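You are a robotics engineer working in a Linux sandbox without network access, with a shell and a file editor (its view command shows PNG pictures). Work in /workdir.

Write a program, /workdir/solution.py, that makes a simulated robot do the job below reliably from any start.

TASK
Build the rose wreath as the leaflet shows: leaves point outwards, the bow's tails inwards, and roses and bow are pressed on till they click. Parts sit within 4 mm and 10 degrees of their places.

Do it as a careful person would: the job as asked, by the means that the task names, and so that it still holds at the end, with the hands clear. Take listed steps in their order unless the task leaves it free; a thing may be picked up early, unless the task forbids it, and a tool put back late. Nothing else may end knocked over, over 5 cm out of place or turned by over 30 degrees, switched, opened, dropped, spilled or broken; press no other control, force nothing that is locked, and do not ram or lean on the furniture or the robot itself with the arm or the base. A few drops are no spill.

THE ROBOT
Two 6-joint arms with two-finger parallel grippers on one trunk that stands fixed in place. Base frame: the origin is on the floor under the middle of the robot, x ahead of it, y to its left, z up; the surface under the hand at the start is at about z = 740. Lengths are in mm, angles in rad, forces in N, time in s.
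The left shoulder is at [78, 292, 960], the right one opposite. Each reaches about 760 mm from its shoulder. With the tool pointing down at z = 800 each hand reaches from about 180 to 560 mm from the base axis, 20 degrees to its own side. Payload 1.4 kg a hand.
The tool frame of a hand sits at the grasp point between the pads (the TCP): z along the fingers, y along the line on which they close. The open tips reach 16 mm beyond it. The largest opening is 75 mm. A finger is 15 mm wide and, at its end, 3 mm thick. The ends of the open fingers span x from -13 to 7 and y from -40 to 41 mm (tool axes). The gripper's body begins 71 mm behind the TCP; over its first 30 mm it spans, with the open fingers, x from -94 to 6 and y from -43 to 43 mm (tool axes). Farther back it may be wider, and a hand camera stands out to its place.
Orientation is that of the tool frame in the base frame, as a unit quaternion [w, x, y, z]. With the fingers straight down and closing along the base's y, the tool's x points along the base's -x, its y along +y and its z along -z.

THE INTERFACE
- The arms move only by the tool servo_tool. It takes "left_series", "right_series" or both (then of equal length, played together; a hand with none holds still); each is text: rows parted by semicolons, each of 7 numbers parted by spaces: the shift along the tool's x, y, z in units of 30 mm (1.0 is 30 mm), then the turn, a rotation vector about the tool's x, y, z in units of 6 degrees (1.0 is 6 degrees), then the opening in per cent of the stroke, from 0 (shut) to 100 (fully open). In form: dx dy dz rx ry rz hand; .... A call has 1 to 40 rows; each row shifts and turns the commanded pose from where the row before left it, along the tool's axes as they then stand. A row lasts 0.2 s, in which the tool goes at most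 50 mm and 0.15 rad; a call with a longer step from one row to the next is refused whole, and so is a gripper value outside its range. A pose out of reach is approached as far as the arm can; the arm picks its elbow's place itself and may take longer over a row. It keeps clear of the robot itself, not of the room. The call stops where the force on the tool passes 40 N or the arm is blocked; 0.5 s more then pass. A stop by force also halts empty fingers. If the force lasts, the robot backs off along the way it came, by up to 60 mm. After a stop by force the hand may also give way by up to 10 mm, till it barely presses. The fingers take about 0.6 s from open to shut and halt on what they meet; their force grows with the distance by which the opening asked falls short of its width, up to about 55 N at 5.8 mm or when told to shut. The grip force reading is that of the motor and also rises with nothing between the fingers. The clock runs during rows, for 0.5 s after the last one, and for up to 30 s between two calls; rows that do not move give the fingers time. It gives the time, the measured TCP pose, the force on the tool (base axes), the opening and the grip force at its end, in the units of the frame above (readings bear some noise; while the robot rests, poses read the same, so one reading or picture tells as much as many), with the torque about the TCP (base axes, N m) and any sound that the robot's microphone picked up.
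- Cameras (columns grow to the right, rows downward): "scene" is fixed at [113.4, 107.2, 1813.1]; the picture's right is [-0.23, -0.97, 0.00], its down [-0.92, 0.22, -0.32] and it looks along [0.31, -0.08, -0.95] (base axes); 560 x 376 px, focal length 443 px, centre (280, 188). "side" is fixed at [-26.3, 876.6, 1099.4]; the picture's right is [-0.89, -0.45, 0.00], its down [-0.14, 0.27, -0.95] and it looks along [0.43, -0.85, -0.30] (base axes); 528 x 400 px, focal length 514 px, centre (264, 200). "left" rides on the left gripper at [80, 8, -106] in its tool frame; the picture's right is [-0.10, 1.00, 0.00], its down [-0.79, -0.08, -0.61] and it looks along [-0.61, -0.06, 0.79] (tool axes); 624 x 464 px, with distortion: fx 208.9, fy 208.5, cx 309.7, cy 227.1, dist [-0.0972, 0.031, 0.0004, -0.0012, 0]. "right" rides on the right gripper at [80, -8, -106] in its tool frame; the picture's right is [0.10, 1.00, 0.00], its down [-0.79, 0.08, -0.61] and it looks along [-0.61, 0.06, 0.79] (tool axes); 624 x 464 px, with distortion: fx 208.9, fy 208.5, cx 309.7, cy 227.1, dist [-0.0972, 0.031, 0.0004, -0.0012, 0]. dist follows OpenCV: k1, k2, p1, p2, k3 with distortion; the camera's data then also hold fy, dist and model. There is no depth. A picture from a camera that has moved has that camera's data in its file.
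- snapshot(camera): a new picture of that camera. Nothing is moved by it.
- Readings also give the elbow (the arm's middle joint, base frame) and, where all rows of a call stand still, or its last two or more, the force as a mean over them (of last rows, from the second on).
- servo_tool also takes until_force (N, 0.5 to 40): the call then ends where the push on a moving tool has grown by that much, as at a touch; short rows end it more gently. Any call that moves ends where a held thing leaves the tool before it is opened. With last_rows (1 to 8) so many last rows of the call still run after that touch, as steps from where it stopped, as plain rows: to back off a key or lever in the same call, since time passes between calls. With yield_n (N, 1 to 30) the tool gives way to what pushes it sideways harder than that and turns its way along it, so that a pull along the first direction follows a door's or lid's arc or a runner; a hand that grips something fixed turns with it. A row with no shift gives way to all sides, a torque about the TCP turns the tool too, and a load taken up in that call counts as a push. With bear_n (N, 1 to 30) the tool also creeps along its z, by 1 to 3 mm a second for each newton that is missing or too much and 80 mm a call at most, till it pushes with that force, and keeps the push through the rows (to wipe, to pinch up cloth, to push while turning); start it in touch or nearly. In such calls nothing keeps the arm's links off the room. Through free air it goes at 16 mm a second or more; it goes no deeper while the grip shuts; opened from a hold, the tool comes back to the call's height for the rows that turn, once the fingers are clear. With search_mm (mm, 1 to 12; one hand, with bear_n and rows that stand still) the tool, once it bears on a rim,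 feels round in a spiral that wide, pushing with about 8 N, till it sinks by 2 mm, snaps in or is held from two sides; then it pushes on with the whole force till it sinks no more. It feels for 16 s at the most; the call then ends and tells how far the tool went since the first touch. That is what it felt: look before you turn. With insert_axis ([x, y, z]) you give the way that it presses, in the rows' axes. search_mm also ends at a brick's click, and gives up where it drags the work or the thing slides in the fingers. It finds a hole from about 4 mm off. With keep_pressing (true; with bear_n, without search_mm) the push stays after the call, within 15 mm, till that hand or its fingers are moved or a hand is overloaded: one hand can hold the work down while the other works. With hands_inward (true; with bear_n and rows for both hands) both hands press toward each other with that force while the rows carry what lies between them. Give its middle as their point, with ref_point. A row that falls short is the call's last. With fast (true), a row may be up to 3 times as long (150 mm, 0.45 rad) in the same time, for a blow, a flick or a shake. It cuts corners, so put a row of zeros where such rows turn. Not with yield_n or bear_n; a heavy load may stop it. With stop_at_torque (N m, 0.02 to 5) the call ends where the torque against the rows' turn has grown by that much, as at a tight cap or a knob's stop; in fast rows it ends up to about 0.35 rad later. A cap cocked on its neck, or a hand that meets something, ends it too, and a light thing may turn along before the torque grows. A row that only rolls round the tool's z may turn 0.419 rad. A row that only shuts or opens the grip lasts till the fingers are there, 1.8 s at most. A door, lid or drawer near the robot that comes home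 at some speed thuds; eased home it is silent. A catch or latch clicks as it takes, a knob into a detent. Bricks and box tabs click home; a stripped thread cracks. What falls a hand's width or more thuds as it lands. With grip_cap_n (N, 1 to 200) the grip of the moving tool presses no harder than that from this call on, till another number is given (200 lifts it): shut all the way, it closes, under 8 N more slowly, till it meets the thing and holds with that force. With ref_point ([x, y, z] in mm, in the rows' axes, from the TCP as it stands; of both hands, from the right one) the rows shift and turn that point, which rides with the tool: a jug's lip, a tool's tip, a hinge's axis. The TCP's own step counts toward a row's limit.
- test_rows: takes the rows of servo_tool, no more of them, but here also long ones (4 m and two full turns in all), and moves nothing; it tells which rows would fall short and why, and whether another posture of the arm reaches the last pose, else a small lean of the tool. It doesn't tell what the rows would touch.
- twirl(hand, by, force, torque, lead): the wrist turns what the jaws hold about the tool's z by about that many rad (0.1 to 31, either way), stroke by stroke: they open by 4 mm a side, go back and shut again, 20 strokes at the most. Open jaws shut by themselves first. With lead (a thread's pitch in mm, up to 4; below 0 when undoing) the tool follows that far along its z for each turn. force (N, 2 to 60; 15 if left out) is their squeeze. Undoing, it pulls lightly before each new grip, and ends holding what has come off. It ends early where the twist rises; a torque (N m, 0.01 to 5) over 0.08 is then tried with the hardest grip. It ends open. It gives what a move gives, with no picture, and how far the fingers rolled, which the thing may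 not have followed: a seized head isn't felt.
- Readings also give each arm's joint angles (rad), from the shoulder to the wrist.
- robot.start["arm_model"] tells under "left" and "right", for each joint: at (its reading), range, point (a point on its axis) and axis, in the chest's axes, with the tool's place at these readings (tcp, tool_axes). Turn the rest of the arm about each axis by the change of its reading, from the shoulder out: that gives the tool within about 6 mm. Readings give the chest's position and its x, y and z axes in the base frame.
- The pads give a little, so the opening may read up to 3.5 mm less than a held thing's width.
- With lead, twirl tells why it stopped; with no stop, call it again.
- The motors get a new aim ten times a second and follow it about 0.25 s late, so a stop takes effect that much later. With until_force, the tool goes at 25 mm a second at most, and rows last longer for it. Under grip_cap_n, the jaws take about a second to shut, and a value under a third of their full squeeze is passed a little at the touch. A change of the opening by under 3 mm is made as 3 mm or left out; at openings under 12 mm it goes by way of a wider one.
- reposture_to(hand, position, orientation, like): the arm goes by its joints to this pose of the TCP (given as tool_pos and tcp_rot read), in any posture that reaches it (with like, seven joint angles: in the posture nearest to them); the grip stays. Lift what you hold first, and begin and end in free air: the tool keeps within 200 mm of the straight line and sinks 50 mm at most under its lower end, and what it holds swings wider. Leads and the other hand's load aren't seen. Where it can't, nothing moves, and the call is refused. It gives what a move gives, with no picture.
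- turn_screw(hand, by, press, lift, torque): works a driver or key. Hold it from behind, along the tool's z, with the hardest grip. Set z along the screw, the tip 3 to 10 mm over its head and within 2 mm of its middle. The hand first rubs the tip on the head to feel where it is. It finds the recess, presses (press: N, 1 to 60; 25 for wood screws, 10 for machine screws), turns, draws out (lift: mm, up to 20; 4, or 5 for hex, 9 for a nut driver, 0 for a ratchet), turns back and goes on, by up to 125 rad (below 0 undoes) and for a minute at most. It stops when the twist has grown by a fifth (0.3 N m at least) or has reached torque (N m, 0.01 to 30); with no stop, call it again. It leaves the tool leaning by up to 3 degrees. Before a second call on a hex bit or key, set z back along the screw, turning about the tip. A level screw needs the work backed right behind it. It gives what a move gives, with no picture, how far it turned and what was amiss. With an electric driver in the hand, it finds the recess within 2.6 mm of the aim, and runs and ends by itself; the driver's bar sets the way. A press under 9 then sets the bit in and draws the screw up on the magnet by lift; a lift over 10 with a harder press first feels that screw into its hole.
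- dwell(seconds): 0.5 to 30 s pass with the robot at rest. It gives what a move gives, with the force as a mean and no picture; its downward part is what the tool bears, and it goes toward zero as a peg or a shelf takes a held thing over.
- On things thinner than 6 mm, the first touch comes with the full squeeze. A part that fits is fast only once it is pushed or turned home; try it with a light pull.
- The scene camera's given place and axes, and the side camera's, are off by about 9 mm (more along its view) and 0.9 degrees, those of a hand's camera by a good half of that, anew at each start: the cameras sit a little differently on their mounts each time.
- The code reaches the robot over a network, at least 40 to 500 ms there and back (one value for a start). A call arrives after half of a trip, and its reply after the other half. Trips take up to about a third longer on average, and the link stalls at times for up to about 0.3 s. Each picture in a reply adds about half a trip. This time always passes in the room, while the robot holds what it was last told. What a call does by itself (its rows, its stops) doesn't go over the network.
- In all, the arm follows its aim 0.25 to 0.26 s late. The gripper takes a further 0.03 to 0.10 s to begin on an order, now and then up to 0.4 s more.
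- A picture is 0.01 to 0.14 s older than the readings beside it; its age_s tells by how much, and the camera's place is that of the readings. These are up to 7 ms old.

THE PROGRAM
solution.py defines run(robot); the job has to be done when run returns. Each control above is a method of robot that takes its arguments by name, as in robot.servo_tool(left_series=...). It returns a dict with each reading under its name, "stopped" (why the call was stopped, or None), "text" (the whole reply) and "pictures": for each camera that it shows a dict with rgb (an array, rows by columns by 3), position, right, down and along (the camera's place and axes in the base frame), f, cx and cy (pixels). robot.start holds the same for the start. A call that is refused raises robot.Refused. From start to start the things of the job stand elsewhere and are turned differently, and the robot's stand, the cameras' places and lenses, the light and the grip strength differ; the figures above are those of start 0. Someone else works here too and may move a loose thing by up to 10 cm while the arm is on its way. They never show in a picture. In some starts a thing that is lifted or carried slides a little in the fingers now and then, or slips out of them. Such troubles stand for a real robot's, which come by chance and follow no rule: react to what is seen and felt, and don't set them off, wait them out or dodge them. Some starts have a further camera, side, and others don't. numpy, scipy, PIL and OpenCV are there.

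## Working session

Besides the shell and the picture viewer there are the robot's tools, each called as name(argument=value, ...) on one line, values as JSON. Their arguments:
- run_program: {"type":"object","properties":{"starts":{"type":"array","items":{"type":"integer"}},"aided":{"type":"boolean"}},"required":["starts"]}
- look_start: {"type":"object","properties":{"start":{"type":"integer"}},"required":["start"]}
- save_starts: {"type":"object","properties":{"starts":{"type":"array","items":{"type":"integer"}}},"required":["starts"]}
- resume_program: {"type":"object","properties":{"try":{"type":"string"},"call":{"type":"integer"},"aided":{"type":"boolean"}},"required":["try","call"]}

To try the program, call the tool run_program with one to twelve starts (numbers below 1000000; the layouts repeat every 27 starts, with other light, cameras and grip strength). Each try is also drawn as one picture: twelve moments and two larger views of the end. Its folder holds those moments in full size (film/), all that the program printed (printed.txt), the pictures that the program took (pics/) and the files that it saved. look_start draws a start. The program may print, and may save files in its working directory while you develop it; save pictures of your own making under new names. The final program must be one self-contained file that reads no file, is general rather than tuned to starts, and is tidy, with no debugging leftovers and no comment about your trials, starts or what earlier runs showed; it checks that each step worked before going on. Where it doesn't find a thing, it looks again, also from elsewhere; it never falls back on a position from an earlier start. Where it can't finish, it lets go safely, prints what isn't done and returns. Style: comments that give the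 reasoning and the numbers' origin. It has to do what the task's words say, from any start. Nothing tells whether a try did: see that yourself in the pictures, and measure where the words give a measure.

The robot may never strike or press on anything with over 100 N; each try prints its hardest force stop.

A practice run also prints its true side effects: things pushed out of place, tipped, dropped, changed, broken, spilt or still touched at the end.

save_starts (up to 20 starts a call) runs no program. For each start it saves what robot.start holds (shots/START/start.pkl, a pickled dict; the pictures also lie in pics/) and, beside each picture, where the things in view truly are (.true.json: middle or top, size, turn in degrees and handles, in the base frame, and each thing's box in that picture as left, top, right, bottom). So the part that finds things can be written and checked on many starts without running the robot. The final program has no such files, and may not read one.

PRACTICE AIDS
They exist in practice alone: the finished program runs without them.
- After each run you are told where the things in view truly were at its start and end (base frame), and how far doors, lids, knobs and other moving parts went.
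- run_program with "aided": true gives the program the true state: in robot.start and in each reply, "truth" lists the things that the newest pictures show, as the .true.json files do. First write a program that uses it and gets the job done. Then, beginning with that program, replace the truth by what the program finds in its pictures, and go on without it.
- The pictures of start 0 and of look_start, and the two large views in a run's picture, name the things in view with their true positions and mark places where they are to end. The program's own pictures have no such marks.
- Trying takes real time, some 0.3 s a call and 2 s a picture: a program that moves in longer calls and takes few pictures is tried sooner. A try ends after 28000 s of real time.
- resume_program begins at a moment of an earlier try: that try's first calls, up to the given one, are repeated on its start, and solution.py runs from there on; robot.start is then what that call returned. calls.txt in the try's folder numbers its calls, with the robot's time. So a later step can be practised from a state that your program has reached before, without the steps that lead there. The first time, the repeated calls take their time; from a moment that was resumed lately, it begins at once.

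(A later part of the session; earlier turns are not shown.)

```bash
cd /workdir && cat src/c_vision.py src/d_shapes.py
```

```text
# ---------------------------------------------------------------- pictures

PAINTS = ("green", "red", "orange", "white")


def ramp(x, zero, one):
    return np.clip((x - zero) / (one - zero), 0, 1)


def camera_pose(picture):
    axes = np.array([picture["right"], picture["down"], picture["along"]]).T
    return pose(Rotation.from_matrix(axes).as_matrix(), picture["position"])


def sample(image, pixels):
    """An image's values between its pixels."""
    flat = np.reshape(pixels, (-1, 2)).astype(np.float32)
    width = min(max(len(flat), 1), 4096)
    padded = np.resize(flat, (len(flat) // width + 1, width, 2))
    values = cv2.remap(image, padded, None, cv2.INTER_LINEAR, borderMode=cv2.BORDER_REPLICATE)
    return values.reshape(-1, *image.shape[2:])[:len(flat)].reshape(np.shape(pixels)[:-1] + image.shape[2:]).astype(np.float32)


class View:
    """One picture, the pose of its camera, and how much each pixel looks like each material."""

    def __init__(self, picture, T=None, wood=(0.19, -0.33), board=0.63):
        self.picture, self.rgb = picture, picture["rgb"]
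        self.size = np.array(self.rgb.shape[1::-1])
        self.focal = np.array([picture["f"], picture.get("fy", picture["f"])])
        self.centre = np.array([picture["cx"], picture["cy"]])
        self.dist = np.array(picture.get("dist", [0] * 5), float)
        self.T = camera_pose(picture) if T is None else T
        self.hidden = np.zeros(self.rgb.shape[:2], np.uint8)
        # Log colour ratios do not change with brightness; the bare table top sets their zero, which removes the cast.
        log = np.log(cv2.GaussianBlur(self.rgb.astype(np.float32), (0, 0), 0.6) + 5)
        red, blue, light = log[..., 0] - log[..., 1], log[..., 2] - log[..., 1], log[..., 1]
        table = (red > 0.04) & (red < 0.4) & (red - blue > 0.3) & (blue > -0.75) & (light > 4.2)
        self.wood = (np.median(red[table]), np.median(blue[table])) if table.mean() > 0.03 else wood
        self.tint = (np.dstack([red - self.wood[0], blue - self.wood[1], light]) * 4096).astype(np.int16)
        self.board = board  # how much bluer than the table a board is
        self.paints = {}

    def like(self, names, pixels):
        """For each material named, how much these pixels look like it, from 0 to 1."""
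        red, blue, light = np.moveaxis(sample(self.tint, pixels) / 4096, -1, 0)
        rules = {
            "green": lambda: ramp(red + 0.45 * np.clip(blue, 0, 1), -0.12, -0.36),
            "tab": lambda: rules["green"](),
            "orange": lambda: ramp(red, 0.15, 0.45) * ramp(blue, -0.1, -0.5),
            "red": lambda: ramp(red, 0.3, 0.7) * ramp(blue, -0.1, 0.15),
            "grey": lambda: ramp(blue, 0.12, 0.26) * ramp(np.abs(red + 0.2), 0.3, 0.17) * ramp(light, 3.3, 3.9),
            "white": lambda: rules["grey"]() * ramp(blue - red - self.board, -0.025, -0.07),
            "wood": lambda: ramp(np.hypot(red, blue), 0.22, 0.12),
            "brass": lambda: ramp(red - blue, -0.25, 0.3),
            # The rest only serve to find edges along a row of pixels.
            "black": lambda: -light,
            "dark": lambda: ramp(light - light.max(-1, keepdims=True), -0.25, -0.7),
            "any": lambda: np.stack([(blue - red) / 0.16, light / 0.9, red / 0.5], -1)}
        return [rules[name]() for name in names]

    def board_tints(self, points):
        """How much bluer than the table the grey at these points is."""
        pixels, seen = self.sees(points)
        red, blue, _ = sample(self.tint, pixels).T / 4096
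        return (blue - red)[seen & (self.like(["grey"], pixels)[0] > 0.9)]

    def paint(self, name):
        """The same for the whole picture, from 0 to 255."""
        if name not in self.paints:
            self.paints[name] = (255 * self.like([name], np.indices(self.size).T)[0]).astype(np.uint8)
        return self.paints[name]

    def pixels(self, local):
        """Pixels of points given in the camera's own frame."""
        xy = local[..., :2] / np.maximum(local[..., 2:], 1.0)
        x, y = xy[..., 0], xy[..., 1]
        r2 = np.minimum(x * x + y * y, 6.0)
        k1, k2, p1, p2, _ = self.dist
        bent = xy * (1 + r2 * (k1 + k2 * r2))[..., None]
        bent += np.stack([2 * p1 * x * y + p2 * (r2 + 2 * x * x), p1 * (r2 + 2 * y * y) + 2 * p2 * x * y], -1)
        return bent * self.focal + self.centre

    def project(self, points):
        return self.pixels((np.asarray(points, float) - self.T[:3, 3]) @ self.T[:3, :3])

    def rays(self, pixels):
        K = np.array([[self.focal[0], 0, self.centre[0]], [0, self.focal[1], self.centre[1]], [0, 0, 1]])
        xy = cv2.undistortPointsIter(np.reshape(pixels, (-1, 1, 2)).astype(float), K, self.dist, None, None,
                                     (cv2.TERM_CRITERIA_COUNT, 20, 0))[:, 0]
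        return unit(np.c_[xy, np.ones(len(xy))] @ self.T[:3, :3].T)

    def on_plane(self, pixels, height):
        rays = self.rays(pixels)
        return self.T[:3, 3] + rays * ((height - self.T[2, 3]) / np.minimum(rays[:, 2:], -1e-3))

    def inside(self, pixels, border=2):
        return ((pixels > border) & (pixels < self.size - 1 - border)).all(-1)

    def shows(self, pixels, border=2):
        return self.inside(pixels, border) & (sample(self.hidden, pixels) == 0)

    def sees(self, points):
        """The pixels of points, and whether the picture shows them."""
        local = (np.asarray(points, np.float32) - self.T[:3, 3].astype(np.float32)) @ self.T[:3, :3].astype(np.float32)
        pixels = self.pixels(local)
        return pixels, self.shows(pixels) & (local[..., 2] > 20)

    def behind(self, things):
        """A copy in which these shapes, each with its pose, count as hidden."""
        view, cover = copy.copy(self), np.zeros_like(self.hidden)
        for shape, T in things:
            shape.draw(self, T, cover, value=255)
        view.hidden = self.hidden | cv2.dilate(cover, cv2.getStructuringElement(cv2.MORPH_ELLIPSE, (5, 5)))
        return view


def thin(points, spacing):
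    return points[np.unique(np.round(points / spacing), axis=0, return_index=True)[1]]


class Shape:
    """A rigid thing as triangle meshes, each of one material, from which its outline in any view follows."""

    def __init__(self, pieces, spacing=2.0):
        self.materials = sorted({material for material, _, _ in pieces})
        self.convex = len(pieces) == 1
        offsets = np.cumsum([0] + [len(points) for _, points, _ in pieces])
        self.vertices = np.vstack([points for _, points, _ in pieces]).astype(float)
        self.faces = np.vstack([np.array(faces) + offset for (_, _, faces), offset in zip(pieces, offsets)])
        self.face_material = np.concatenate([[self.materials.index(m)] * len(faces) for m, _, faces in pieces])
        self.inlaid = np.isin(np.array(self.materials)[self.face_material], ["brass", "dark"])  # always seen on top
        self.painted = np.isin(np.array(self.materials)[self.face_material], PAINTS)
        corners = self.vertices[self.faces]
        self.middles = corners.mean(1)
        self.normals = unit(np.cross(corners[:, 1] - corners[:, 0], corners[:, 2] - corners[:, 0]))
        sides = {}
        for face, triangle in enumerate(self.faces):
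            for a, b in zip(triangle, np.roll(triangle, 1)):
                sides.setdefault((min(a, b), max(a, b)), []).append(face)
        marks = []  # points along every edge that can be an outline: an open border or a fold
        for (a, b), faces in sides.items():
            if len(faces) == 1 or self.normals[faces[0]] @ self.normals[faces[1]] < 0.9999:
                count = max(1, round(np.linalg.norm(self.vertices[a] - self.vertices[b]) / spacing))
                marks += [(a, b, (i + 0.5) / count, faces[0], faces[-1]) for i in range(count)]
        a, b, share, first, second = (np.array(column) for column in zip(*marks))
        along = self.vertices[b] - self.vertices[a]
        self.abs = a, b, share  #DEV
        self.marks, self.mark_faces = self.vertices[a] + along * share[:, None], np.c_[first, second]
        self.tangents = unit(along)
        self.lengths = np.linalg.norm(along, axis=1) / np.maximum(1, np.round(np.linalg.norm(along, axis=1) / spacing))
        self.middle = (self.vertices.min(0) + self.vertices.max(0)) / 2

    def surface(self):
        """Points about 1.5 mm apart all over the faces."""
        points = [self.vertices]
        for a, b, c in self.vertices[self.faces]:
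            count = int(max(np.linalg.norm(b - a), np.linalg.norm(c - a))) + 1
            u, v = np.mgrid[:count + 1, :count + 1].reshape(2, -1, 1) / count
            points.append((a + u * (b - a) + v * (c - a))[(u + v)[:, 0] < 1.001])
        return thin(np.vstack(points), 1.5)

    def sparse(self):
        return thin(self.surface, 5.0)

    def spots(self):
        """For each coloured material, points spread evenly over its faces."""
        a, b, c = self.vertices[self.faces].transpose(1, 0, 2)
        areas = np.linalg.norm(np.cross(b - a, c - a), axis=1) * self.painted
        faces = np.searchsorted(np.cumsum(areas), (np.arange(70) + 0.5) / 70 * areas.sum())
        points = np.einsum("nk,nki->ni", np.random.default_rng(0).dirichlet([0.7] * 3, 70), self.vertices[self.faces[faces]])
        return {self.materials[m]: points[self.face_material[faces] == m] for m in np.unique(self.face_material[faces])}

    def draw(self, view, T, image, corner=(0, 0), scale=1.0, value=None):
        """Paint the shape, far faces first; a pixel gets its material's number, counted from 1."""
        local = apply(inv(view.T) @ T, self.vertices)
        pixels = np.clip((view.pixels(local) - corner) * scale * 16, -1e5, 1e5).round().astype(np.int32)[self.faces]
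        depth = np.linalg.norm(local, axis=1)[self.faces].mean(1)
        order = np.argsort(self.inlaid * 1000.0 - depth)
        for face in order[(local[:, 2] > 5)[self.faces[order]].all(1)]:
            cv2.fillConvexPoly(image, pixels[face], value or int(self.face_material[face]) + 1, cv2.LINE_8, 4)
        return image

    def outline(self, view, T):
        """Visible outline marks: their numbers, pixels, outward normals and materials."""
        to_camera = inv(view.T) @ T
        eye = inv(to_camera)[:3, 3]
        facing = (((eye - self.middles) * self.normals).sum(1) > 0)[self.mark_faces]
        chosen = np.flatnonzero((facing[:, 0] != facing[:, 1]) | (self.mark_faces[:, 0] == self.mark_faces[:, 1]))
        local = apply(to_camera, self.marks[chosen])
        pixels = view.pixels(local)
        seen = view.inside(pixels) & (local[:, 2] > 15)
        chosen, local, pixels = chosen[seen], local[seen], pixels[seen]
        if not len(chosen):
            return chosen, pixels, pixels, chosen
        faces = self.mark_faces[chosen, 0]
        tangents = self.tangents[chosen]
        along = unit(view.pixels(local + 0.1 * tangents @ to_camera[:3, :3].T) - pixels)
        normals = along[:, ::-1] * [1, -1]
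        inward = unit(self.middles[faces] - self.marks[chosen]) @ to_camera[:3, :3].T
        normals *= -np.sign(((view.pixels(local + 0.1 * inward) - pixels) * normals).sum(1))[:, None]
        materials = self.face_material[faces]
        if self.convex:
            return chosen, pixels, normals, materials
        corner, scale = pixels.min(0) - 4, 3.0
        image = self.draw(view, T, np.zeros(((pixels.max(0) + 4 - corner) * scale).astype(int)[::-1], np.uint8), corner, scale)
        inner, outer = (image[tuple(((pixels + step * normals - corner) * scale).round().astype(int).T[::-1])] for step in (-0.4, 1.0))
        seen = (inner == materials + 1) & (outer != inner)
        return chosen[seen], pixels[seen], normals[seen], materials[seen]


def find_edges(view, material, pixels, normals, reach):
    """Along each normal, the offset in pixels at which the material ends, and how clearly it does."""
    steps = np.arange(-reach - 3, reach + 3.01, 0.5)
    lines = pixels[:, None] + steps[:, None] * normals[:, None]
    values, = view.like(["any" if material == "white" else material], lines)  # white hardly differs from a board
    total = np.cumsum(np.concatenate([0 * values[:, :1], values], 1), 1)
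    inner, outer = (total[:, 6:-7] - total[:, :-13]) / 6, (total[:, 13:] - total[:, 7:-6]) / 6
    drop = inner - outer if values.ndim == 2 else np.minimum(np.linalg.norm(inner - outer, axis=2), 1.2) * 0.8
    best = np.argmax(drop * np.exp(-0.5 * (steps[6:-6] / reach) ** 2), 1)
    rows = np.arange(len(best))
    offset, clear = steps[6:-6][best], drop[rows, best]
    # The exact edge is where the colours just inside and just outside are mixed half and half.
    across = np.arange(-2.5, 2.51, 0.5)
    for _ in range(2):
        colours = sample(view.rgb, pixels[:, None] + (offset[:, None] + across)[..., None] * normals[:, None])
        inside, outside = colours[:, :3].mean(1), colours[:, -3:].mean(1)
        contrast = ((inside - outside) ** 2).sum(1)
        mix = ((colours - outside[:, None]) * (inside - outside)[:, None]).sum(2) / np.maximum(contrast, 1)[:, None]
        offset = offset + np.clip(np.clip(mix[:, 2:-2], -0.1, 1.1).sum(1) * 0.5 - 1.75, -1, 1)
    found = pixels + offset[:, None] * normals
    free = view.shows(found, 3) & view.shows(pixels)
    return offset, ramp(clear, 0.2, 0.55) * ramp(np.sqrt(contrast), 6, 25) * free, free


def match(view, shape, T, reach):
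    """Compare a shape's outline with a picture.

    Gives for each mark its place, the gradient (pixels per mm) of its move along the normal, the offset to the
    edge found, that edge's clearness, the mark's length in pixels and whether nothing hides it."""
    chosen, pixels, normals, materials = shape.outline(view, T)
    offsets, clear, free = np.zeros(len(chosen)), np.zeros(len(chosen)), np.zeros(len(chosen), bool)
    for number in np.unique(materials):
        own = materials == number
        offsets[own], clear[own], free[own] = find_edges(view, shape.materials[number], pixels[own], normals[own], reach)
    points = apply(T, shape.marks[chosen])
    moves = (view.project(points + 0.05 * np.eye(3)[:, None]) - pixels) / 0.05
    lengths = np.linalg.norm(np.einsum("kni,nk->ni", moves, shape.tangents[chosen] @ T[:3, :3].T), axis=1) * shape.lengths[chosen]
    shape.chosen = chosen  #DEV
    return points, (moves * normals).sum(2).T, offsets, clear, lengths, free


class Guess:
    """A shape's pose while it is being fitted, with the covariance of its move about a pivot away from the first guess."""

    def __init__(self, shape, T, spread, views=(), pivot=None, trust=None):
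        self.shape, self.T, self.first, self.stiffness = shape, T, T, np.linalg.inv(spread)
        self.pivot = apply(T, shape.middle) if pivot is None else pivot
        self.views, self.trust = [copy.copy(view) for view in views], trust
        self.met, self.shown = np.zeros((2, len(views)))  # outline in each picture, in pixels: on an edge, and in all

    @property
    def share(self):
        return self.met.sum() / max(self.shown.sum(), 10)


def fit(guesses, reaches, doubts=(), ties=()):
    """Move shapes till their outlines lie on the edges in their pictures, which all have in the same order.

    With doubts, one covariance for each picture, the cameras move too.  A tie is the numbers of two shapes with the same
    pivot, a frame on each and the covariance of the one in the other.  Gives what the pictures tell of the moves."""
    cameras = [Guess(None, view.T, doubt, pivot=view.T[:3, 3]) for view, doubt in zip(guesses[0].views, doubts)]
    unknowns = guesses + cameras
    places = np.arange(6 * len(unknowns)).reshape(-1, 6)
    for reach in reaches:
        told, g = np.zeros((places.size, places.size)), np.zeros(places.size)
        for own, guess in zip(places, guesses):
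            for number, view in enumerate(guess.views):
                points, moves, offsets, clear, lengths, free = match(view, guess.shape, guess.T, reach)
                lengths = np.minimum(lengths, 6) * (guess.trust(apply(inv(guess.T), points)) if guess.trust else 1)
                J, where = np.c_[moves, np.cross(points - guess.pivot, moves)], own
                if cameras:
                    J, where = np.c_[J, -moves, np.cross(moves, points - cameras[number].pivot)], np.r_[own, places[len(guesses) + number]]
                # Marks within some 20 pixels of each other err alike, hence the small weight of one pixel's length.
                weights = 0.05 * lengths * clear / ((reach / 4) ** 2 + offsets ** 2)
                told[np.ix_(where, where)] += J.T @ (J * weights[:, None])
                g[where] += J.T @ (weights * offsets)
                guess.met[number], guess.shown[number] = lengths * clear @ np.exp(-0.5 * offsets ** 2), lengths @ free
        for i, j, first, second, play in ties:
            A, B, pivot = guesses[i].T @ first, guesses[j].T @ second, guesses[i].pivot
            weight, J = np.linalg.inv(freedoms(A, pivot) @ play @ freedoms(A, pivot).T), np.zeros((6, places.size))
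            J[:, places[i]], J[:, places[j]] = np.eye(6), -np.eye(6)
            told, g = told + J.T @ weight @ J, g + J.T @ weight @ twist(A, B, pivot)
        g += np.concatenate([each.stiffness @ twist(each.T, each.first, each.pivot) for each in unknowns])
        for each, move in zip(unknowns, np.linalg.solve(told + block_diag(*(each.stiffness for each in unknowns)), g)[places]):
            each.T = nudge(each.T, move, each.pivot)
        for guess in guesses:
            for view, camera in zip(guess.views, cameras):
                view.T = camera.T
    return told


def loose(shift, turn):
    """A covariance from the spreads of shift and turn, each one number or three."""
    return np.diag(np.r_[np.ones(3) * shift, np.ones(3) * turn] ** 2)
# ---------------------------------------------------------------- the things

def prism(material, *layers):
    """A closed mesh over convex polygons with equally many corners."""
    n, points, faces = len(layers[0]), np.vstack(layers).astype(float), []
    top = len(points) - n
    for low in range(0, top, n):
        for i in range(n):
            a, b = low + i, low + (i + 1) % n
            faces += [[a, b, b + n], [a, b + n, a + n]]
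    for i in range(1, n - 1):
        faces += [[0, i + 1, i], [top, top + i, top + i + 1]]
    faces = np.array(faces)
    outward = (np.cross(points[faces[:, 0]], points[faces[:, 1]]) * points[faces[:, 2]]).sum() > 0
    return material, points, faces if outward else faces[:, ::-1]


def at_height(points, z):
    return np.c_[np.array(points), np.full(len(points), z)]


def circle(radius, z, corners=12, middle=(0, 0)):
    angles = np.arange(corners) * 2 * np.pi / corners
    return at_height(np.c_[np.cos(angles), np.sin(angles)] * radius + middle, z)


def block(material, low, high):
    corners = [[low[0], low[1]], [high[0], low[1]], [high[0], high[1]], [low[0], high[1]]]
    return prism(material, at_height(corners, low[2]), at_height(corners, high[2]))


def polar(radius, degrees, ahead=0.0):
    return (rot_z(degrees * DEG) @ [radius, ahead, 0])[:2]


# All sizes were measured from close pictures of the parts.  An arc's frame is at the middle of the ring, on the
# underside, with the arc across its x: the dovetail is at -45 degrees, the socket at +45.
RING_IN, RING_OUT, RING_MID, RING_TOP = 63.0, 97.2, 80.0, 13.6
PEG_TOP, SLOT_RADIUS, TAB = 21.6, 87.0, 11.3
PEGS = {"looped": [0.0], "plain": [-23.1, 23.1]}
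SLOTS = {"looped": [-28.2, 28.2], "plain": [0.0]}
BOARD_HALF = np.array([130.2, 115.3])


def arc_pieces(kind):
    depth, pieces = 11.9, []
    rims = [[polar(np.sqrt(r * r - depth ** 2), 45, -depth)] + [polar(r, a) for a in (21.6, 8.6, -8.3, -21.2, -45)]
            for r in (RING_IN, RING_OUT)]
    for i in range(5):
        (near, far), ends = rims[0][i:i + 2], [np.arctan2(y, x) / DEG for x, y in rims[1][i:i + 2]]
        corners = [near] + [polar(RING_OUT, a) for a in np.linspace(*ends, 5)] + [far]
        pieces.append(prism("green", at_height(corners, 0), at_height(corners, RING_TOP)))

    def dovetail(chamfer, z):
        neck, head, length = 5.0 - chamfer, 8.5 - 1.5 * chamfer, 12.2 - chamfer
        return at_height([polar(RING_MID + u, -45, -v) for u, v in ((-neck, 0), (neck, 0), (head, length), (-head, length))], z)

    pieces.append(prism("green", dovetail(1, 0), dovetail(0, 1.5), dovetail(0, RING_TOP - 1.5), dovetail(1, RING_TOP)))
    for side, radius, rim in ((-1, RING_IN, rims[0]), (1, RING_OUT, rims[1])):
        jaw = [polar(radius, 45), polar(RING_MID + side * 5.65, 45), polar(RING_MID + side * 9.55, 45, -depth), rim[0]]
        pieces.append(prism("green", at_height(jaw, 0), at_height(jaw, RING_TOP)))
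    for angle in PEGS[kind]:
        layers = ((2.85, RING_TOP), (2.85, PEG_TOP - 1), (1.85, PEG_TOP))
        pieces.append(prism("brass", *(circle(r, z, 12, polar(RING_MID, angle)) for r, z in layers)))
    for angle in SLOTS[kind]:
        corners = [polar(SLOT_RADIUS + 1.75 * u, angle, 3.55 * v) for u, v in ((-1, -1), (1, -1), (1, 1), (-1, 1))]
        pieces.append(("dark", at_height(corners, RING_TOP + 0.02), [[0, 1, 2], [0, 2, 3]]))
    if kind == "looped":
        turn = np.linspace(-2.7, 2.7, 15)
        pieces.append(sheet("red", [at_height(np.c_[113 + 17 * np.cos(turn), 11.2 * np.sin(turn)], z) for z in (5, 12)]))
    return pieces


def sheet(material, grid):
    """An open mesh over a grid of points."""
    rows, columns = np.shape(grid)[:2]
    corners = [i * columns + j for i in range(rows - 1) for j in range(columns - 1)]
    faces = [face for a in corners for face in ([a, a + columns, a + columns + 1], [a, a + columns + 1, a + 1])]
    return material, np.reshape(grid, (-1, 3)), faces


def leaf_pieces():
    """The frame is where the tab meets the collar, z up the stem and x towards the blades' tips."""
    pieces = [block("tab", [-1.2, -2.95, -TAB], [1.2, 2.95, 0]), block("black", [-1.5, -3.45, 0], [1.5, 3.45, 8.5])]
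    s = np.array([0, 0.08, 0.2, 0.34, 0.5, 0.66, 0.8, 0.92, 1])
    half = 9.39 * np.abs(np.sin(np.pi * s ** 0.85)) ** 0.83 + np.where(s == 0, 1.5, 0.15)
    rib = 7.49 + 27.25 * s - 16.24 * s * s + 1.59 * s * (1 - s) * (1 - 2 * s)
    blade = np.stack([np.c_[48.16 * s, k * half - 4 * s * (1 - s), rib + 0.14 * abs(k) * half] for k in (-1, 0, 1)], 1)
    blade = blade @ rot_z(0.32).T + [-1.07, 1.66, 0]
    return pieces + [sheet("green", blade * [1, side, 1]) for side in (-1, 1)]


def rose_pieces(colour):
    """The frame is at the mouth of the socket, z up through the flower."""
    profile = ((12.9, 7.6), (17.0, 15), (22.5, 19.3), (17.9, 27), (12.3, 30))
    return [prism("green", circle(13.1, 0, 20), circle(13.1, 7.6, 20)), prism(colour, *(circle(r, z, 20) for r, z in profile))]


def bow_pieces():
    """The frame is at the mouth of the socket, z up, the tails towards -x."""
    knot = [(-6.8, 8), (-9.7, 18), (-6.8, 27), (0, 28), (6.8, 27), (9.7, 18), (6.8, 8)]
    loop = [(3, 16.8), (24.9, 8.4), (29.3, 11.1), (31.3, 16.5), (29.3, 22.7), (24.9, 25.8)]
    tail = [(-5.6, 2.9, 13.7, 4.6), (-18.4, 9.3, 13.6, 5.8), (-32.2, 16.2, 9.6, 7.3), (-46, 23, 13, 8.7)]
    pieces = [prism("red", circle(12.9, 0, 20), circle(12.9, 8, 20)), prism("red", *([[x, y, z] for x, z in knot] for y in (-7, 7)))]
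    for side in (-1, 1):
        pieces.append(prism("red", *([[k * (3.4 + 0.276 * y), side * y, z] for y, z in loop] for k in (-1, 1))))
        pieces.append(sheet("red", [[[x + 0.42 * k * w, side * (y + 0.92 * k * w), z] for k in (-1, 1)] for x, y, z, w in tail]))
    return pieces


SHAPES = {"looped": Shape(arc_pieces("looped")), "plain": Shape(arc_pieces("plain")), "leaf": Shape(leaf_pieces(), 1.5),
          "orange": Shape(rose_pieces("orange")), "white": Shape(rose_pieces("white")), "bow": Shape(bow_pieces())}
BOARD = Shape([block("grey", [*-BOARD_HALF, 0], [*BOARD_HALF, BOARD_TOP - TABLE])], spacing=6)


def finger_piece(side):
    """One finger of a shut gripper in the tool frame: at each z its back, front, inner face and outer rib."""
    layers = ((12.8, -3.9, 6.6, 0.0, 2.8), (4, -13.2, 6.1, 0.1, 4.4), (-20, -34.3, 8.2, 1.3, 8.1),
              (-45, -56.2, 6.4, 2.8, 21.0), (-63.7, -94.4, 9.1, 3.1, 24.1))
    return prism("black", *(at_height(np.array([[back, inner], [front, inner], [front, outer], [back, inner + 2]]) * [1, side], z)
                            for z, back, front, inner, outer in layers))


def fingers(width):
    return [(material, points + [0, side * width / 2, 0], faces)
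            for side in (-1, 1) for material, points, faces in [finger_piece(side)]]


@functools.lru_cache(maxsize=8)
def hand_shape(width):
    """What a hand hides in a picture: the fingers, the rail and the body."""
    half = max(50, width / 2 + 27)
    return Shape(fingers(width) + [block("black", [-95, -half, -85], [10, half, -57]),
                                   block("black", [-80, -35, -200], [-10, 35, -85])], spacing=50)
```

```bash
cd /workdir && cat src/e_calib.py src/f_space.py src/fa_find.py
```

```text
# ---------------------------------------------------------------- calibration

def find_board(view, low, high, turns, cell=3.0):
    """The place and turn, within bounds, at which a board best covers the grey in a picture."""
    reach = 190
    xs, ys = np.meshgrid(*(np.arange(a - reach, b + reach, cell) for a, b in zip(low, high)), indexing="ij")
    points = np.dstack([xs, ys, np.full(xs.shape, BOARD_TOP - 2)])
    pixels, seen = view.sees(points)
    grey, wood = view.like(["grey", "wood"], pixels)
    signed = ((grey - wood) * seen).astype(np.float32)
    span = np.arange(-reach, reach, cell)
    u, v = np.meshgrid(span, span, indexing="ij")
    best = (-np.inf,)
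    for turn in turns:
        out = (np.abs(np.dstack([u, v]) @ rot_z(turn)[:2, :2]) - BOARD_HALF).max(2)
        kernel = np.where(np.abs(out) < 24, -np.sign(out), 0.2 * (out < 0)).astype(np.float32)
        score = cv2.matchTemplate(signed, kernel, cv2.TM_CCORR) / np.abs(kernel).sum()
        i, j = np.unravel_index(score.argmax(), score.shape)
        best = max(best, (score[i, j], low[0] + i * cell, low[1] + j * cell, turn))
    return best[0], np.array(best[1:])


def lying(place, z=TABLE):
    return pose(rot_z(place[2]), [place[0], place[1], z])


def on_top(points):
    """A board's side is too dark to tell from its shadow: only the top's edges are trusted."""
    return points[:, 2] > 13.5


class Calibration:
    """Learns the arms' errors, and the places of the two boards, from every picture that shows a board's edges."""

    NOISE = loose(0.25, 0.0012)  # of one camera pose, beyond what the errors of Arm explain

    # Postures that spread each joint widely: whether the camera aims between the boards or at the arm's own one,
    # its distance, and the tool's roll, outward lean and sideways lean.  All keep the hand 120 mm above the table.
    POSTURES = ((0, 340, 0, 0.25, 0), (0, 290, 1.5, 0.45, 0.2), (0, 330, 0.7, 0.1, -0.3), (0, 260, -0.6, 0.55, 0.1),
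                (0, 330, -1.5, 0.2, 0.3), (1, 300, -0.8, 0.3, -0.25), (1, 250, 0.1, 0.1, 0), (1, 330, 1.3, 0.5, 0.15))

    def __init__(self, arms, boards):
        self.arms, self.boards, self.first = arms, np.array(boards), np.array(boards)
        self.sights, self.seats = [], []

    def add(self, view, board, T, H, noise=0.0):
        """Note that a picture shows a board (or, with None, something lying flat) at the pose T."""
        weight = H @ np.linalg.inv(np.eye(6) + (self.NOISE + noise) @ H)
        self.sights.append((self.arms.index(view.arm), view.q, view.slack, board, inv(view.T) @ T, weight))

    def glance(self, view):
        """A rough sight of each board, which can be had while the errors are still several degrees."""
        for board, place in enumerate(self.boards):
            score, found = find_board(view, place[:2] - 66, place[:2] + 66, place[2] + np.arange(-9, 10, 1.5) * DEG)
            if score > 0.2:
                T = lying(found)
                H = self.information(view, T)
                M = freedoms(T, view.T[:3, 3])
                self.add(view, board, T, H, M @ loose([3, 3, 25], [0.1, 0.1, 0.02]) @ M.T)

    def information(self, view, T):
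        points, moves, _, _, lengths, free = match(view, BOARD, T, 2)
        J = np.c_[moves, np.cross(points - view.T[:3, 3], moves)]
        return J.T @ (J * (0.01 * np.minimum(lengths, 6) * free)[:, None])

    def measure(self, view, reaches=(5, 3, 2)):
        for board, place in enumerate(self.boards):
            guess = Guess(BOARD, lying(place), loose(reaches[0], 0.004 * reaches[0]), [view], view.T[:3, 3], on_top)
            H = fit([guess], reaches)
            if guess.share > 0.35 and guess.met[0] > 60:
                self.add(view, board, guess.T, H)

    def measure_fingers(self, arm, views):
        """Where the camera sits on the hand, from the outline of the open fingers."""
        bare = [View(view.picture, arm.eye) for view in views]
        guess = Guess(Shape(fingers(views[0].width)), np.eye(4), loose(4, 0.008), bare, arm.eye[:3, 3], lambda points: points[:, 2] > -48)
        H = fit([guess], (12, 8, 5, 3, 2, 2))
        if guess.share > 0.5:
            weight = H @ np.linalg.inv(np.eye(6) + loose(0.15, 0.001) @ H)
            self.seats.append((self.arms.index(arm), inv(guess.T) @ arm.eye, weight))

    def solve(self, rounds=2):
        """Robust least squares over both arms' errors and the boards' places."""
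        usual = np.r_[Arm.USUAL, Arm.USUAL, self.first.ravel()]
        spread = np.r_[Arm.SPREAD, Arm.SPREAD, [20, 20, 0.05] * 2]
        for _ in range(rounds):
            x = np.r_[self.arms[0].errors, self.arms[1].errors, self.boards.ravel()]
            H, g = np.diag(spread ** -2.0), (usual - x) / spread ** 2
            self.misses = []  #DEV
            for number, q, slack, board, seen, weight in self.sights:
                camera, moves = self.arms[number].camera(q, slack)
                T = lying(self.boards[board])
                miss = twist(camera @ seen, T, camera[:3, 3])
                J = np.zeros((6, len(x)))
                J[:, 30 * number:30 * number + 30] = moves
                J[:, 60 + 3 * board:63 + 3 * board] = -freedoms(T, camera[:3, 3])[:, [0, 1, 5]]
                self.misses.append(miss @ weight @ miss)  #DEV
                weight = weight / (1 + miss @ weight @ miss / 12)
                H, g = H + J.T @ weight @ J, g + J.T @ weight @ miss
            for number, eye, weight in self.seats:
                now, own = self.arms[number].eye, slice(30 * number + 24, 30 * number + 30)
                J = freedoms(now, now[:3, 3])
                H[own, own] += J.T @ weight @ J
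                g[own] += J.T @ weight @ twist(now, eye, now[:3, 3])
            x = x + np.linalg.solve(H, g)
            self.arms[0].errors, self.arms[1].errors, self.boards = x[:30], x[30:60], x[60:].reshape(2, 3)

    def place(self, view):
        view.T = view.arm.camera(view.q, view.slack)[0]
        view.hidden[:] = 0
        view.hidden = view.behind([(hand_shape(round(view.width)), view.T @ inv(view.arm.eye))]).hidden

    def start(self, views):
        for arm in self.arms:
            self.measure_fingers(arm, [view for view in views if view.arm is arm][:4])
        self.solve()
        for view in views:
            self.place(view)
        for reaches in (None, None, (16, 12, 8, 5), (8, 5, 3, 2), (3, 2, 2)):
            self.sights = []
            for view in views:
                if reaches:
                    self.measure(view, reaches)
                else:
                    self.glance(view)
            self.solve(6)
            for view in views:
                self.place(view)
# ---------------------------------------------------------------- room to move

def stack(R, p):
    """Poses from stacks of rotations and places."""
    T = np.zeros(np.broadcast_shapes(np.shape(R)[:-2], np.shape(p)[:-1]) + (4, 4))
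    T[..., :3, :3], T[..., :3, 3], T[..., 3, 3] = R, p, 1
    return T


def spread_out(T, points):
    """The same points carried by each pose of a stack."""
    return points.astype(np.float32) @ T[:, :3, :3].transpose(0, 2, 1).astype(np.float32) + T[:, None, :3, 3].astype(np.float32)


def grid(*axes):
    return np.stack(np.meshgrid(*axes, indexing="ij"), -1).reshape(-1, len(axes))


def finger_back(z):
    """The tool's x at a finger's sloping back; its straight front is at 7 and its end at z = 16."""
    return np.interp(z, [-64, -45, -20, 4, 16], [-94.5, -56.5, -34.5, -13.5, -7])


def finger_points(depths, spacing):
    """Points on both faces of both fingers of a shut gripper."""
    return np.array([[x, side * y, z] for z in depths for side in (-1, 1)
                     for x in np.linspace(finger_back(z), 7, int((7 - finger_back(z)) / spacing) + 2)
                     for y in (0.01, np.interp(z, [-64, -45, -20, 4, 16], [24, 21, 8, 4.5, 3]))])


TIPS = finger_points((16, 12, 7, 1, -5, -11), 5)
PLATES = finger_points((-21, -33, -45, -55, -64), 14)
BODY = np.vstack([grid(np.linspace(-94, 6, 8), np.linspace(-45, 45, 7), [-72]),  # the rail
                  *(circle(radius, z, 14, (-44, 0)) for radius, z in ((45, -95), (32, -115), (50, -138), (62, -160), (62, -195))),
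                  grid(np.linspace(0, 70, 6), [0], [-111]),  # the camera's rod, and its cube of 24 mm
                  grid([-12, 12], [-20, 0, 20], [-12, 12]) @ rot_y(-0.66).T + [87.3, 0, -115.5]])
# Balls that hold a hand, for keeping the two arms apart: x, y, z and radius.
BALLS = np.array([[0, 0, 0, 42], [-25, 0, -42, 62], [-44, 0, -85, 70], [-44, 0, -166, 75], [35, 0, -111, 25], [87, 0, -115, 28]])


def arm_balls(arm, q):
    tool, joints, _ = arm.kin.chain(q)
    joints[1:4] -= np.outer((joints[1:4] - joints[0]) @ rot_z(q[0])[:, 1], rot_z(q[0])[:, 1])
    links = np.vstack([np.linspace(joints[i], joints[i + 1], 5) for i in (1, 2)])
    return np.vstack([apply(tool, BALLS[:, :3]), links]), np.r_[BALLS[:, 3], np.full(len(links), 50)]


def apart(first, second):
    """The gap between two sets of balls."""
    return (np.linalg.norm(first[0][:, None] - second[0], axis=2) - first[1][:, None] - second[1]).min()


class Heights:
    """The height of whatever stands on each spot of the table."""

    CELL, CORNER, SIZE = 2.0, np.array([60.0, -820.0]), np.array([450, 820])

    def __init__(self, top=None, table=None):
        self.top = np.full(self.SIZE, TABLE, np.float32) if top is None else top
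        self.table = table  # which spots are within the table's edges
        self.grown = {}

    def cells(self, points):
        return tuple(np.clip(((points[..., i] - self.CORNER[i]) / self.CELL + 0.5).astype(int), 0, self.SIZE[i] - 1) for i in (0, 1))

    def including(self, things):
        top = self.top.copy()
        for shape, T in things:
            points = apply(T, shape.surface)
            np.maximum.at(top, self.cells(points), points[:, 2])
        return Heights(np.maximum(top, cv2.medianBlur(top, 3)), self.table)

    def under(self, points, radius=0):
        """The greatest height within a radius of each point."""
        size = 2 * round(radius / self.CELL) + 1
        if size not in self.grown:
            self.grown[size] = cv2.dilate(self.top, cv2.getStructuringElement(cv2.MORPH_ELLIPSE, (size, size)))
        return self.grown[size][self.cells(points)]

    def clears(self, T, points, beside, above, widths=None):
        """For each pose, whether these points keep their distances; widths opens points on the fingers."""
        world = spread_out(T, points)
        if widths is not None:
            world += np.sign(points[:, 1:2]).astype(np.float32) * (T[:, None, :3, 1] * np.reshape(widths, (-1, 1, 1)) / 2).astype(np.float32)
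        return (world[..., 2] - self.under(world, beside)).min(1, initial=np.inf) > above

    def free(self, T, widths, beside=0, above=0):
        """For each tool pose, whether the hand touches nothing; the distances add to the least ones."""
        widths, free = np.broadcast_to(widths, len(T)), np.ones(len(T), bool)
        for points, side, top, opens in ((TIPS, 2, 1, True), (BODY, 8, 4, False), (PLATES, 8, 3, True)):
            free[free] = self.clears(T[free], points, side + beside, top + above, widths[free] if opens else None)
        return free
# ---------------------------------------------------------------- finding the parts

ARCS, ROSES = ("looped", "plain"), ("orange", "white")
NAMES = {"looped": "looped arc", "plain": "plain arc", "leaf": "leaf", "orange": "orange rose", "white": "white rose", "bow": "bow"}
FOUND, SURE = 0.53, 0.63  # qualities of a find: the right part and pose get 0.6 to 0.85, anything else 0.55 at most
STOCK = {"looped": 1, "plain": 3, "bow": 1, "orange": 3, "white": 3, "leaf": 5}
# The tilts about its y, in degrees, in which a part stays on a flat top or (the leaf, upright) in a slot.
RESTS = {"looped": [0], "plain": [0], "bow": [0], "leaf": [34, 34, 0], "orange": [0, 64, 180], "white": [0, 64, 180]}


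def resting(shape, R, places, ground):
    """Poses with these turns, their middles over these places, lowered onto the ground."""
    T = stack(R, at_height(places, 0)) @ pose(None, -shape.middle)
    world = spread_out(T, shape.sparse)
    slotted = (shape is SHAPES["leaf"]) & (T[:, 2, 2] > 0.98)  # only a slot keeps a leaf upright
    T[:, 2, 3] += np.where(slotted, ground.under(T[:, :3, 3]) - T[:, 2, 3], (ground.under(world) - world[..., 2]).max(1))
    return T


def best_views(views, point, count):
    """The pictures that show a point largest, and from different sides."""
    views = [view for view in views if view.sees(point + circle(12, 0, 4))[1].all()]
    offsets = np.array([view.T[:3, 3] - point for view in views]).reshape(-1, 3)
    worth, chosen = np.array([view.focal[0] for view in views]) / np.linalg.norm(offsets, axis=1), []
    for _ in range(min(count, len(views))):
        chosen.append(worth.argmax())
        worth *= ramp(np.linalg.norm(unit(offsets) - unit(offsets[chosen[-1]]), axis=1), -0.2, 0.7)
        worth[chosen] = 0
    return [views[i] for i in chosen]


def cover(shape, views, point, blur):
    """A function that rates many poses at once, in pictures blurred by so many mm.

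    Half is for the shape lying on its colours, and half for their ending where it does, in twelve directions."""
    corners, ways, layers = thin(shape.vertices[np.unique(shape.faces[shape.painted])], 6), circle(1, 0)[:, :2].astype(np.float32), []
    for view in views:
        scale = view.focal[0] / np.linalg.norm(view.T[:3, 3] - point)
        either = np.max([view.paint(name) for name in shape.spots], 0)
        # One piece of a thing may hide another, so any of its colours counts for something; hidden pixels tell nothing.
        images = [either] + [cv2.addWeighted(either, 0.6, view.paint(name), 0.4, 0) for name in shape.spots]
        images = [cv2.GaussianBlur(np.where(view.hidden, np.uint8(110), image), (0, 0), max(0.3, blur * scale)) for image in images]
        layers.append((view, images, ways * ((1 + blur) * scale + 0.7)))

    def score(T):
        total = 0
        for view, (either, *images), steps in layers:
            local = inv(view.T) @ T
            total += sum(sample(image, view.pixels(spread_out(local, points))).sum(1) for image, points in zip(images, shape.spots.values())) / 70
            pixels = view.pixels(spread_out(local, corners)).astype(np.float32)
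            ends = np.take_along_axis(pixels, (ways @ pixels.transpose(0, 2, 1)).argmax(2)[..., None], 1)
            total += (sample(either, ends - steps) - sample(either, ends + steps)).mean(1)
        return total / (2 * 255 * len(views))

    return score


def search(kinds, point, reach, views, ground, hint=None):
    """The part that best explains the pictures near a point: its quality from 0 to 1, its kind and its pose.

    Random poses are scored by the colours under them, the best are bred for a few rounds, and the last ones are fitted."""
    rng, shape, count = np.random.default_rng(1), SHAPES[kinds[-1]], 1800
    tilts = np.outer(rng.choice(RESTS[kinds[0]], count) * DEG, [0, 1, 0])
    leans = rng.normal(size=(count, 3)) * rng.choice([0, 0, 0.2, 0.3 if kinds[0] in ARCS else 0.8], (count, 1))
    R = Rotation.from_rotvec(np.outer(rng.uniform(0, 2 * np.pi, count), UP)) * Rotation.from_rotvec(leans) * Rotation.from_rotvec(tilts)
    T = resting(shape, R.as_matrix(), point[:2] + rng.uniform(-reach, reach, (count, 2)), ground)
    keys = np.array([[0, 0, 0], [0, 0, 30]]) if kinds[0] in ROSES else thin(shape.sparse, 30)
    size = np.linalg.norm(shape.sparse - shape.middle, axis=1).mean()
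    for step, kept in ((4, 20), (3, 14), (2.2, 10), (1.5, 7), (1, 6), (0, 5)):
        scores = cover(shape, views, point, 0.7 * step)(T)
        lowered = resting(shape, T[:, :3, :3], spread_out(T, shape.middle[None])[:, 0, :2], ground)
        scores -= np.minimum(0.008 * np.abs(T - lowered)[:, 2, 3], 0.04 if kinds[0] == "leaf" else 0.2)
        places, tilts, best = spread_out(T, keys), np.arccos(np.clip(T[:, 2, 2], -1, 1)), []
        for _ in range(kept):
            best.append(scores.argmax())
            # The survivors are to differ from each other, in their tilts too.
            scores -= np.linalg.norm(places - places[best[-1]], axis=2).mean(1) < 9
            scores -= (np.abs(tilts - tilts[best[-1]]) < 0.5) * (0.2 if kinds[0] in ROSES else 0.02)
        T = T[best]
        if step:
            moves = rng.normal(size=(kept, 50, 6)) * step * np.r_[1, 1, 0.7, 0.8 / size, 0.8 / size, 1.2 / size]
            moves[:, 0] = 0
            middles = spread_out(T, shape.middle[None])
            R = Rotation.from_rotvec(moves[..., 3:].reshape(-1, 3)).as_matrix().reshape(kept, -1, 3, 3) @ T[:, None, :3, :3]
            T = stack(R, middles + moves[..., :3]).reshape(-1, 4, 4) @ pose(None, -shape.middle)
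            if kinds[0] in ARCS:  # an arc may also slide along its ring
                T = T @ stack(Rotation.from_rotvec(np.outer(rng.permutation(moves[..., 0].ravel()) / 35 * moves.any(2).ravel(), UP)).as_matrix(), 0 * UP)
    sharp, found = cover(shape, views, point, 0), []
    T = T[sharp(T) > sharp(T).max() - (0.25 if kinds[0] in ROSES else 0.08)]
    for kind in kinds:
        guesses = [Guess(SHAPES[kind], start, loose(3, 3 / size), views[:4]) for start in [*T, *([] if hint is None else [hint])]]
        for guess in guesses:
            fit([guess], (6, 4, 3, 2, 2), [loose(0.7, 0.002)] * len(guess.views))
        qualities = np.sqrt([guess.share for guess in guesses] * np.maximum(sharp(np.array([guess.T for guess in guesses])), 0))
        found.append((qualities.max(), guesses[qualities.argmax()], kind))
        search.last = [(round(float(q), 2), kind[0], round(np.arccos(min(g.T[2, 2], 1)) / DEG)) for q, g in zip(qualities, guesses)]  #DEV
    # Two kinds of arc differ only in pegs, slots and loop: the right one has more of its outline on edges.
    _, guess, kind = max(found, key=lambda each: each[1].met.sum())
    return max(each[0] for each in found), kind, guess.T


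class Colours:
    """For each spot of the table, how well the pictures agree that something of each colour lies on it."""

    def __init__(self, views, ground):
        self.spots = grid(np.arange(130, 860, 5), np.arange(-700, 760, 5)).reshape(146, -1, 2)
        level = ground.under(self.spots)
        points = np.array([np.dstack([self.spots, np.minimum(level, BOARD_TOP) + height]) for height in (7, 14, 21)])
        totals, weights = np.zeros(points.shape[:3] + (len(PAINTS),)), np.full(points.shape[:3], 0.15)
        for view in views:
            pixels, seen = view.sees(points)
            weight = seen * view.focal[0] / np.linalg.norm(points - view.T[:3, 3], axis=3)
            totals += weight[..., None] * sample(np.dstack([view.paint(name) for name in PAINTS]), pixels) / 255
            weights += weight
        self.maps = ramp((totals / weights[..., None]).max(0), 0.2, 1) * ((level < BOARD_TOP + 10) & ground.table[ground.cells(self.spots)])[..., None]

    def erase(self, points, radius):
        near = np.zeros(self.spots.shape[:2], np.uint8)
        for x, y in ((points[:, :2] - self.spots[0, 0]) / 5).round().astype(int).tolist():
            cv2.circle(near, (y, x), round(radius / 5), 1, -1)
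        self.maps[near > 0] = 0

    def peak(self, paint, size):
        heat = cv2.GaussianBlur(self.maps[..., PAINTS.index(paint)], (0, 0), size / 5)
        return heat.max(), self.spots[np.unravel_index(heat.argmax(), heat.shape)]


def map_table(views, boards):
    """The heights of the boards and of all tall things: whatever no picture sees the bare top through."""
    ground = Heights().including([(BOARD, lying(place)) for place in boards])
    step, levels = 5, np.arange(0, 330, 15)
    spots = ground.CORNER + ground.CELL * np.moveaxis(np.indices(ground.SIZE // step), 0, 2) * step
    points = np.array([np.dstack([spots, np.full(spots.shape[:2], TABLE + level)]) for level in levels], np.float32)
    empty = np.zeros(points.shape[:3], np.uint8)
    for view in views:
        bare = np.uint8(255) * (view.paint("wood") > 128)
        for place in boards:
            BOARD.draw(view, lying(place), bare, value=255)
        pixels, seen = view.sees(points)
        empty += seen & (sample(cv2.erode(bare, np.ones((3, 3))), pixels) > 128)
    _, labels, sizes, _ = cv2.connectedComponentsWithStats(cv2.morphologyEx(empty[0], cv2.MORPH_OPEN, np.ones((3, 3))), connectivity=4)
    table = cv2.fillConvexPoly(np.zeros_like(empty[0]), cv2.convexHull(cv2.findNonZero(np.uint8(labels == 1 + sizes[1:, -1].argmax()))), 1)
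    tall = np.cumprod(empty == 0, 0).sum(0).astype(np.float32) * levels[1] * table
    tall[spots[..., 0] < boards[:, 0].min() - BOARD_HALF[0] - 40] = 0
    # The parts' own blobs are lower and narrower than this; they are found and mapped one by one.
    tall = cv2.morphologyEx(tall * (tall > 50), cv2.MORPH_OPEN, np.ones((3, 3)))
    # Wood-coloured print lets a picture see through a thing, so dents are filled.
    tall = cv2.dilate(np.where(tall > 0, cv2.morphologyEx(tall, cv2.MORPH_CLOSE, np.ones((1, 25))), 0), np.ones((3, 3)))
    spread = [cv2.resize(image, tuple(ground.SIZE[::-1]), interpolation=cv2.INTER_NEAREST) for image in (tall, table)]
    return Heights(np.maximum(ground.top, TABLE + spread[0]).astype(np.float32), spread[1] > 0)


def find_parts(views, ground, known, missing, closer, add):
    """Look in the pictures for the missing parts, beside the known things; the big ones come first.

    known and missing give the present lists, closer takes near pictures of a point, and add notes a find."""
    colours = Colours(views, ground)
    for doubtful, (kinds, paint, size) in itertools.product((False, True), (
            (ARCS, "green", 20), (["bow"], "red", 12), (["orange"], "orange", 11), (["white"], "white", 11), (["leaf"], "green", 10))):
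        left = copy.deepcopy(colours)
        for _ in range(sum(kind in kinds for kind in missing()) + 3):
            if not set(kinds) & set(missing()):
                break
            for shape, T in known():
                left.erase(apply(T, shape.sparse), 8)
            heat, spot = left.peak(paint, size)
            if heat < (0.12 if kinds is not ARCS else 0.3):
                break
            point = np.r_[spot, ground.under(spot) + 13]
            left.erase(point[None], 2 * size)
            things, some = [(shape, T) for shape, T in known() if np.linalg.norm(apply(T, shape.middle) - point) < 190], []
            with contextlib.suppress(Trouble):
                some = [view.behind(things) for view in (closer(point, 3) if doubtful else best_views(views, point, 5))]
            quality, kind, T = search(kinds, point, 35 if kinds is ARCS else 16, some, ground.including(things)) if len(some) > 1 else (0, None, None)
            say("  find", kind, spot, "heat %.2f quality %.2f" % (heat, quality), "close" * doubtful, getattr(search, "last", 0))  #DEV
            mark(some * doubtful, "find %.2f" % quality, (kind, T))  #DEV
            if quality > (FOUND if doubtful else SURE) and kind in missing():
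                add(kind, T)
```

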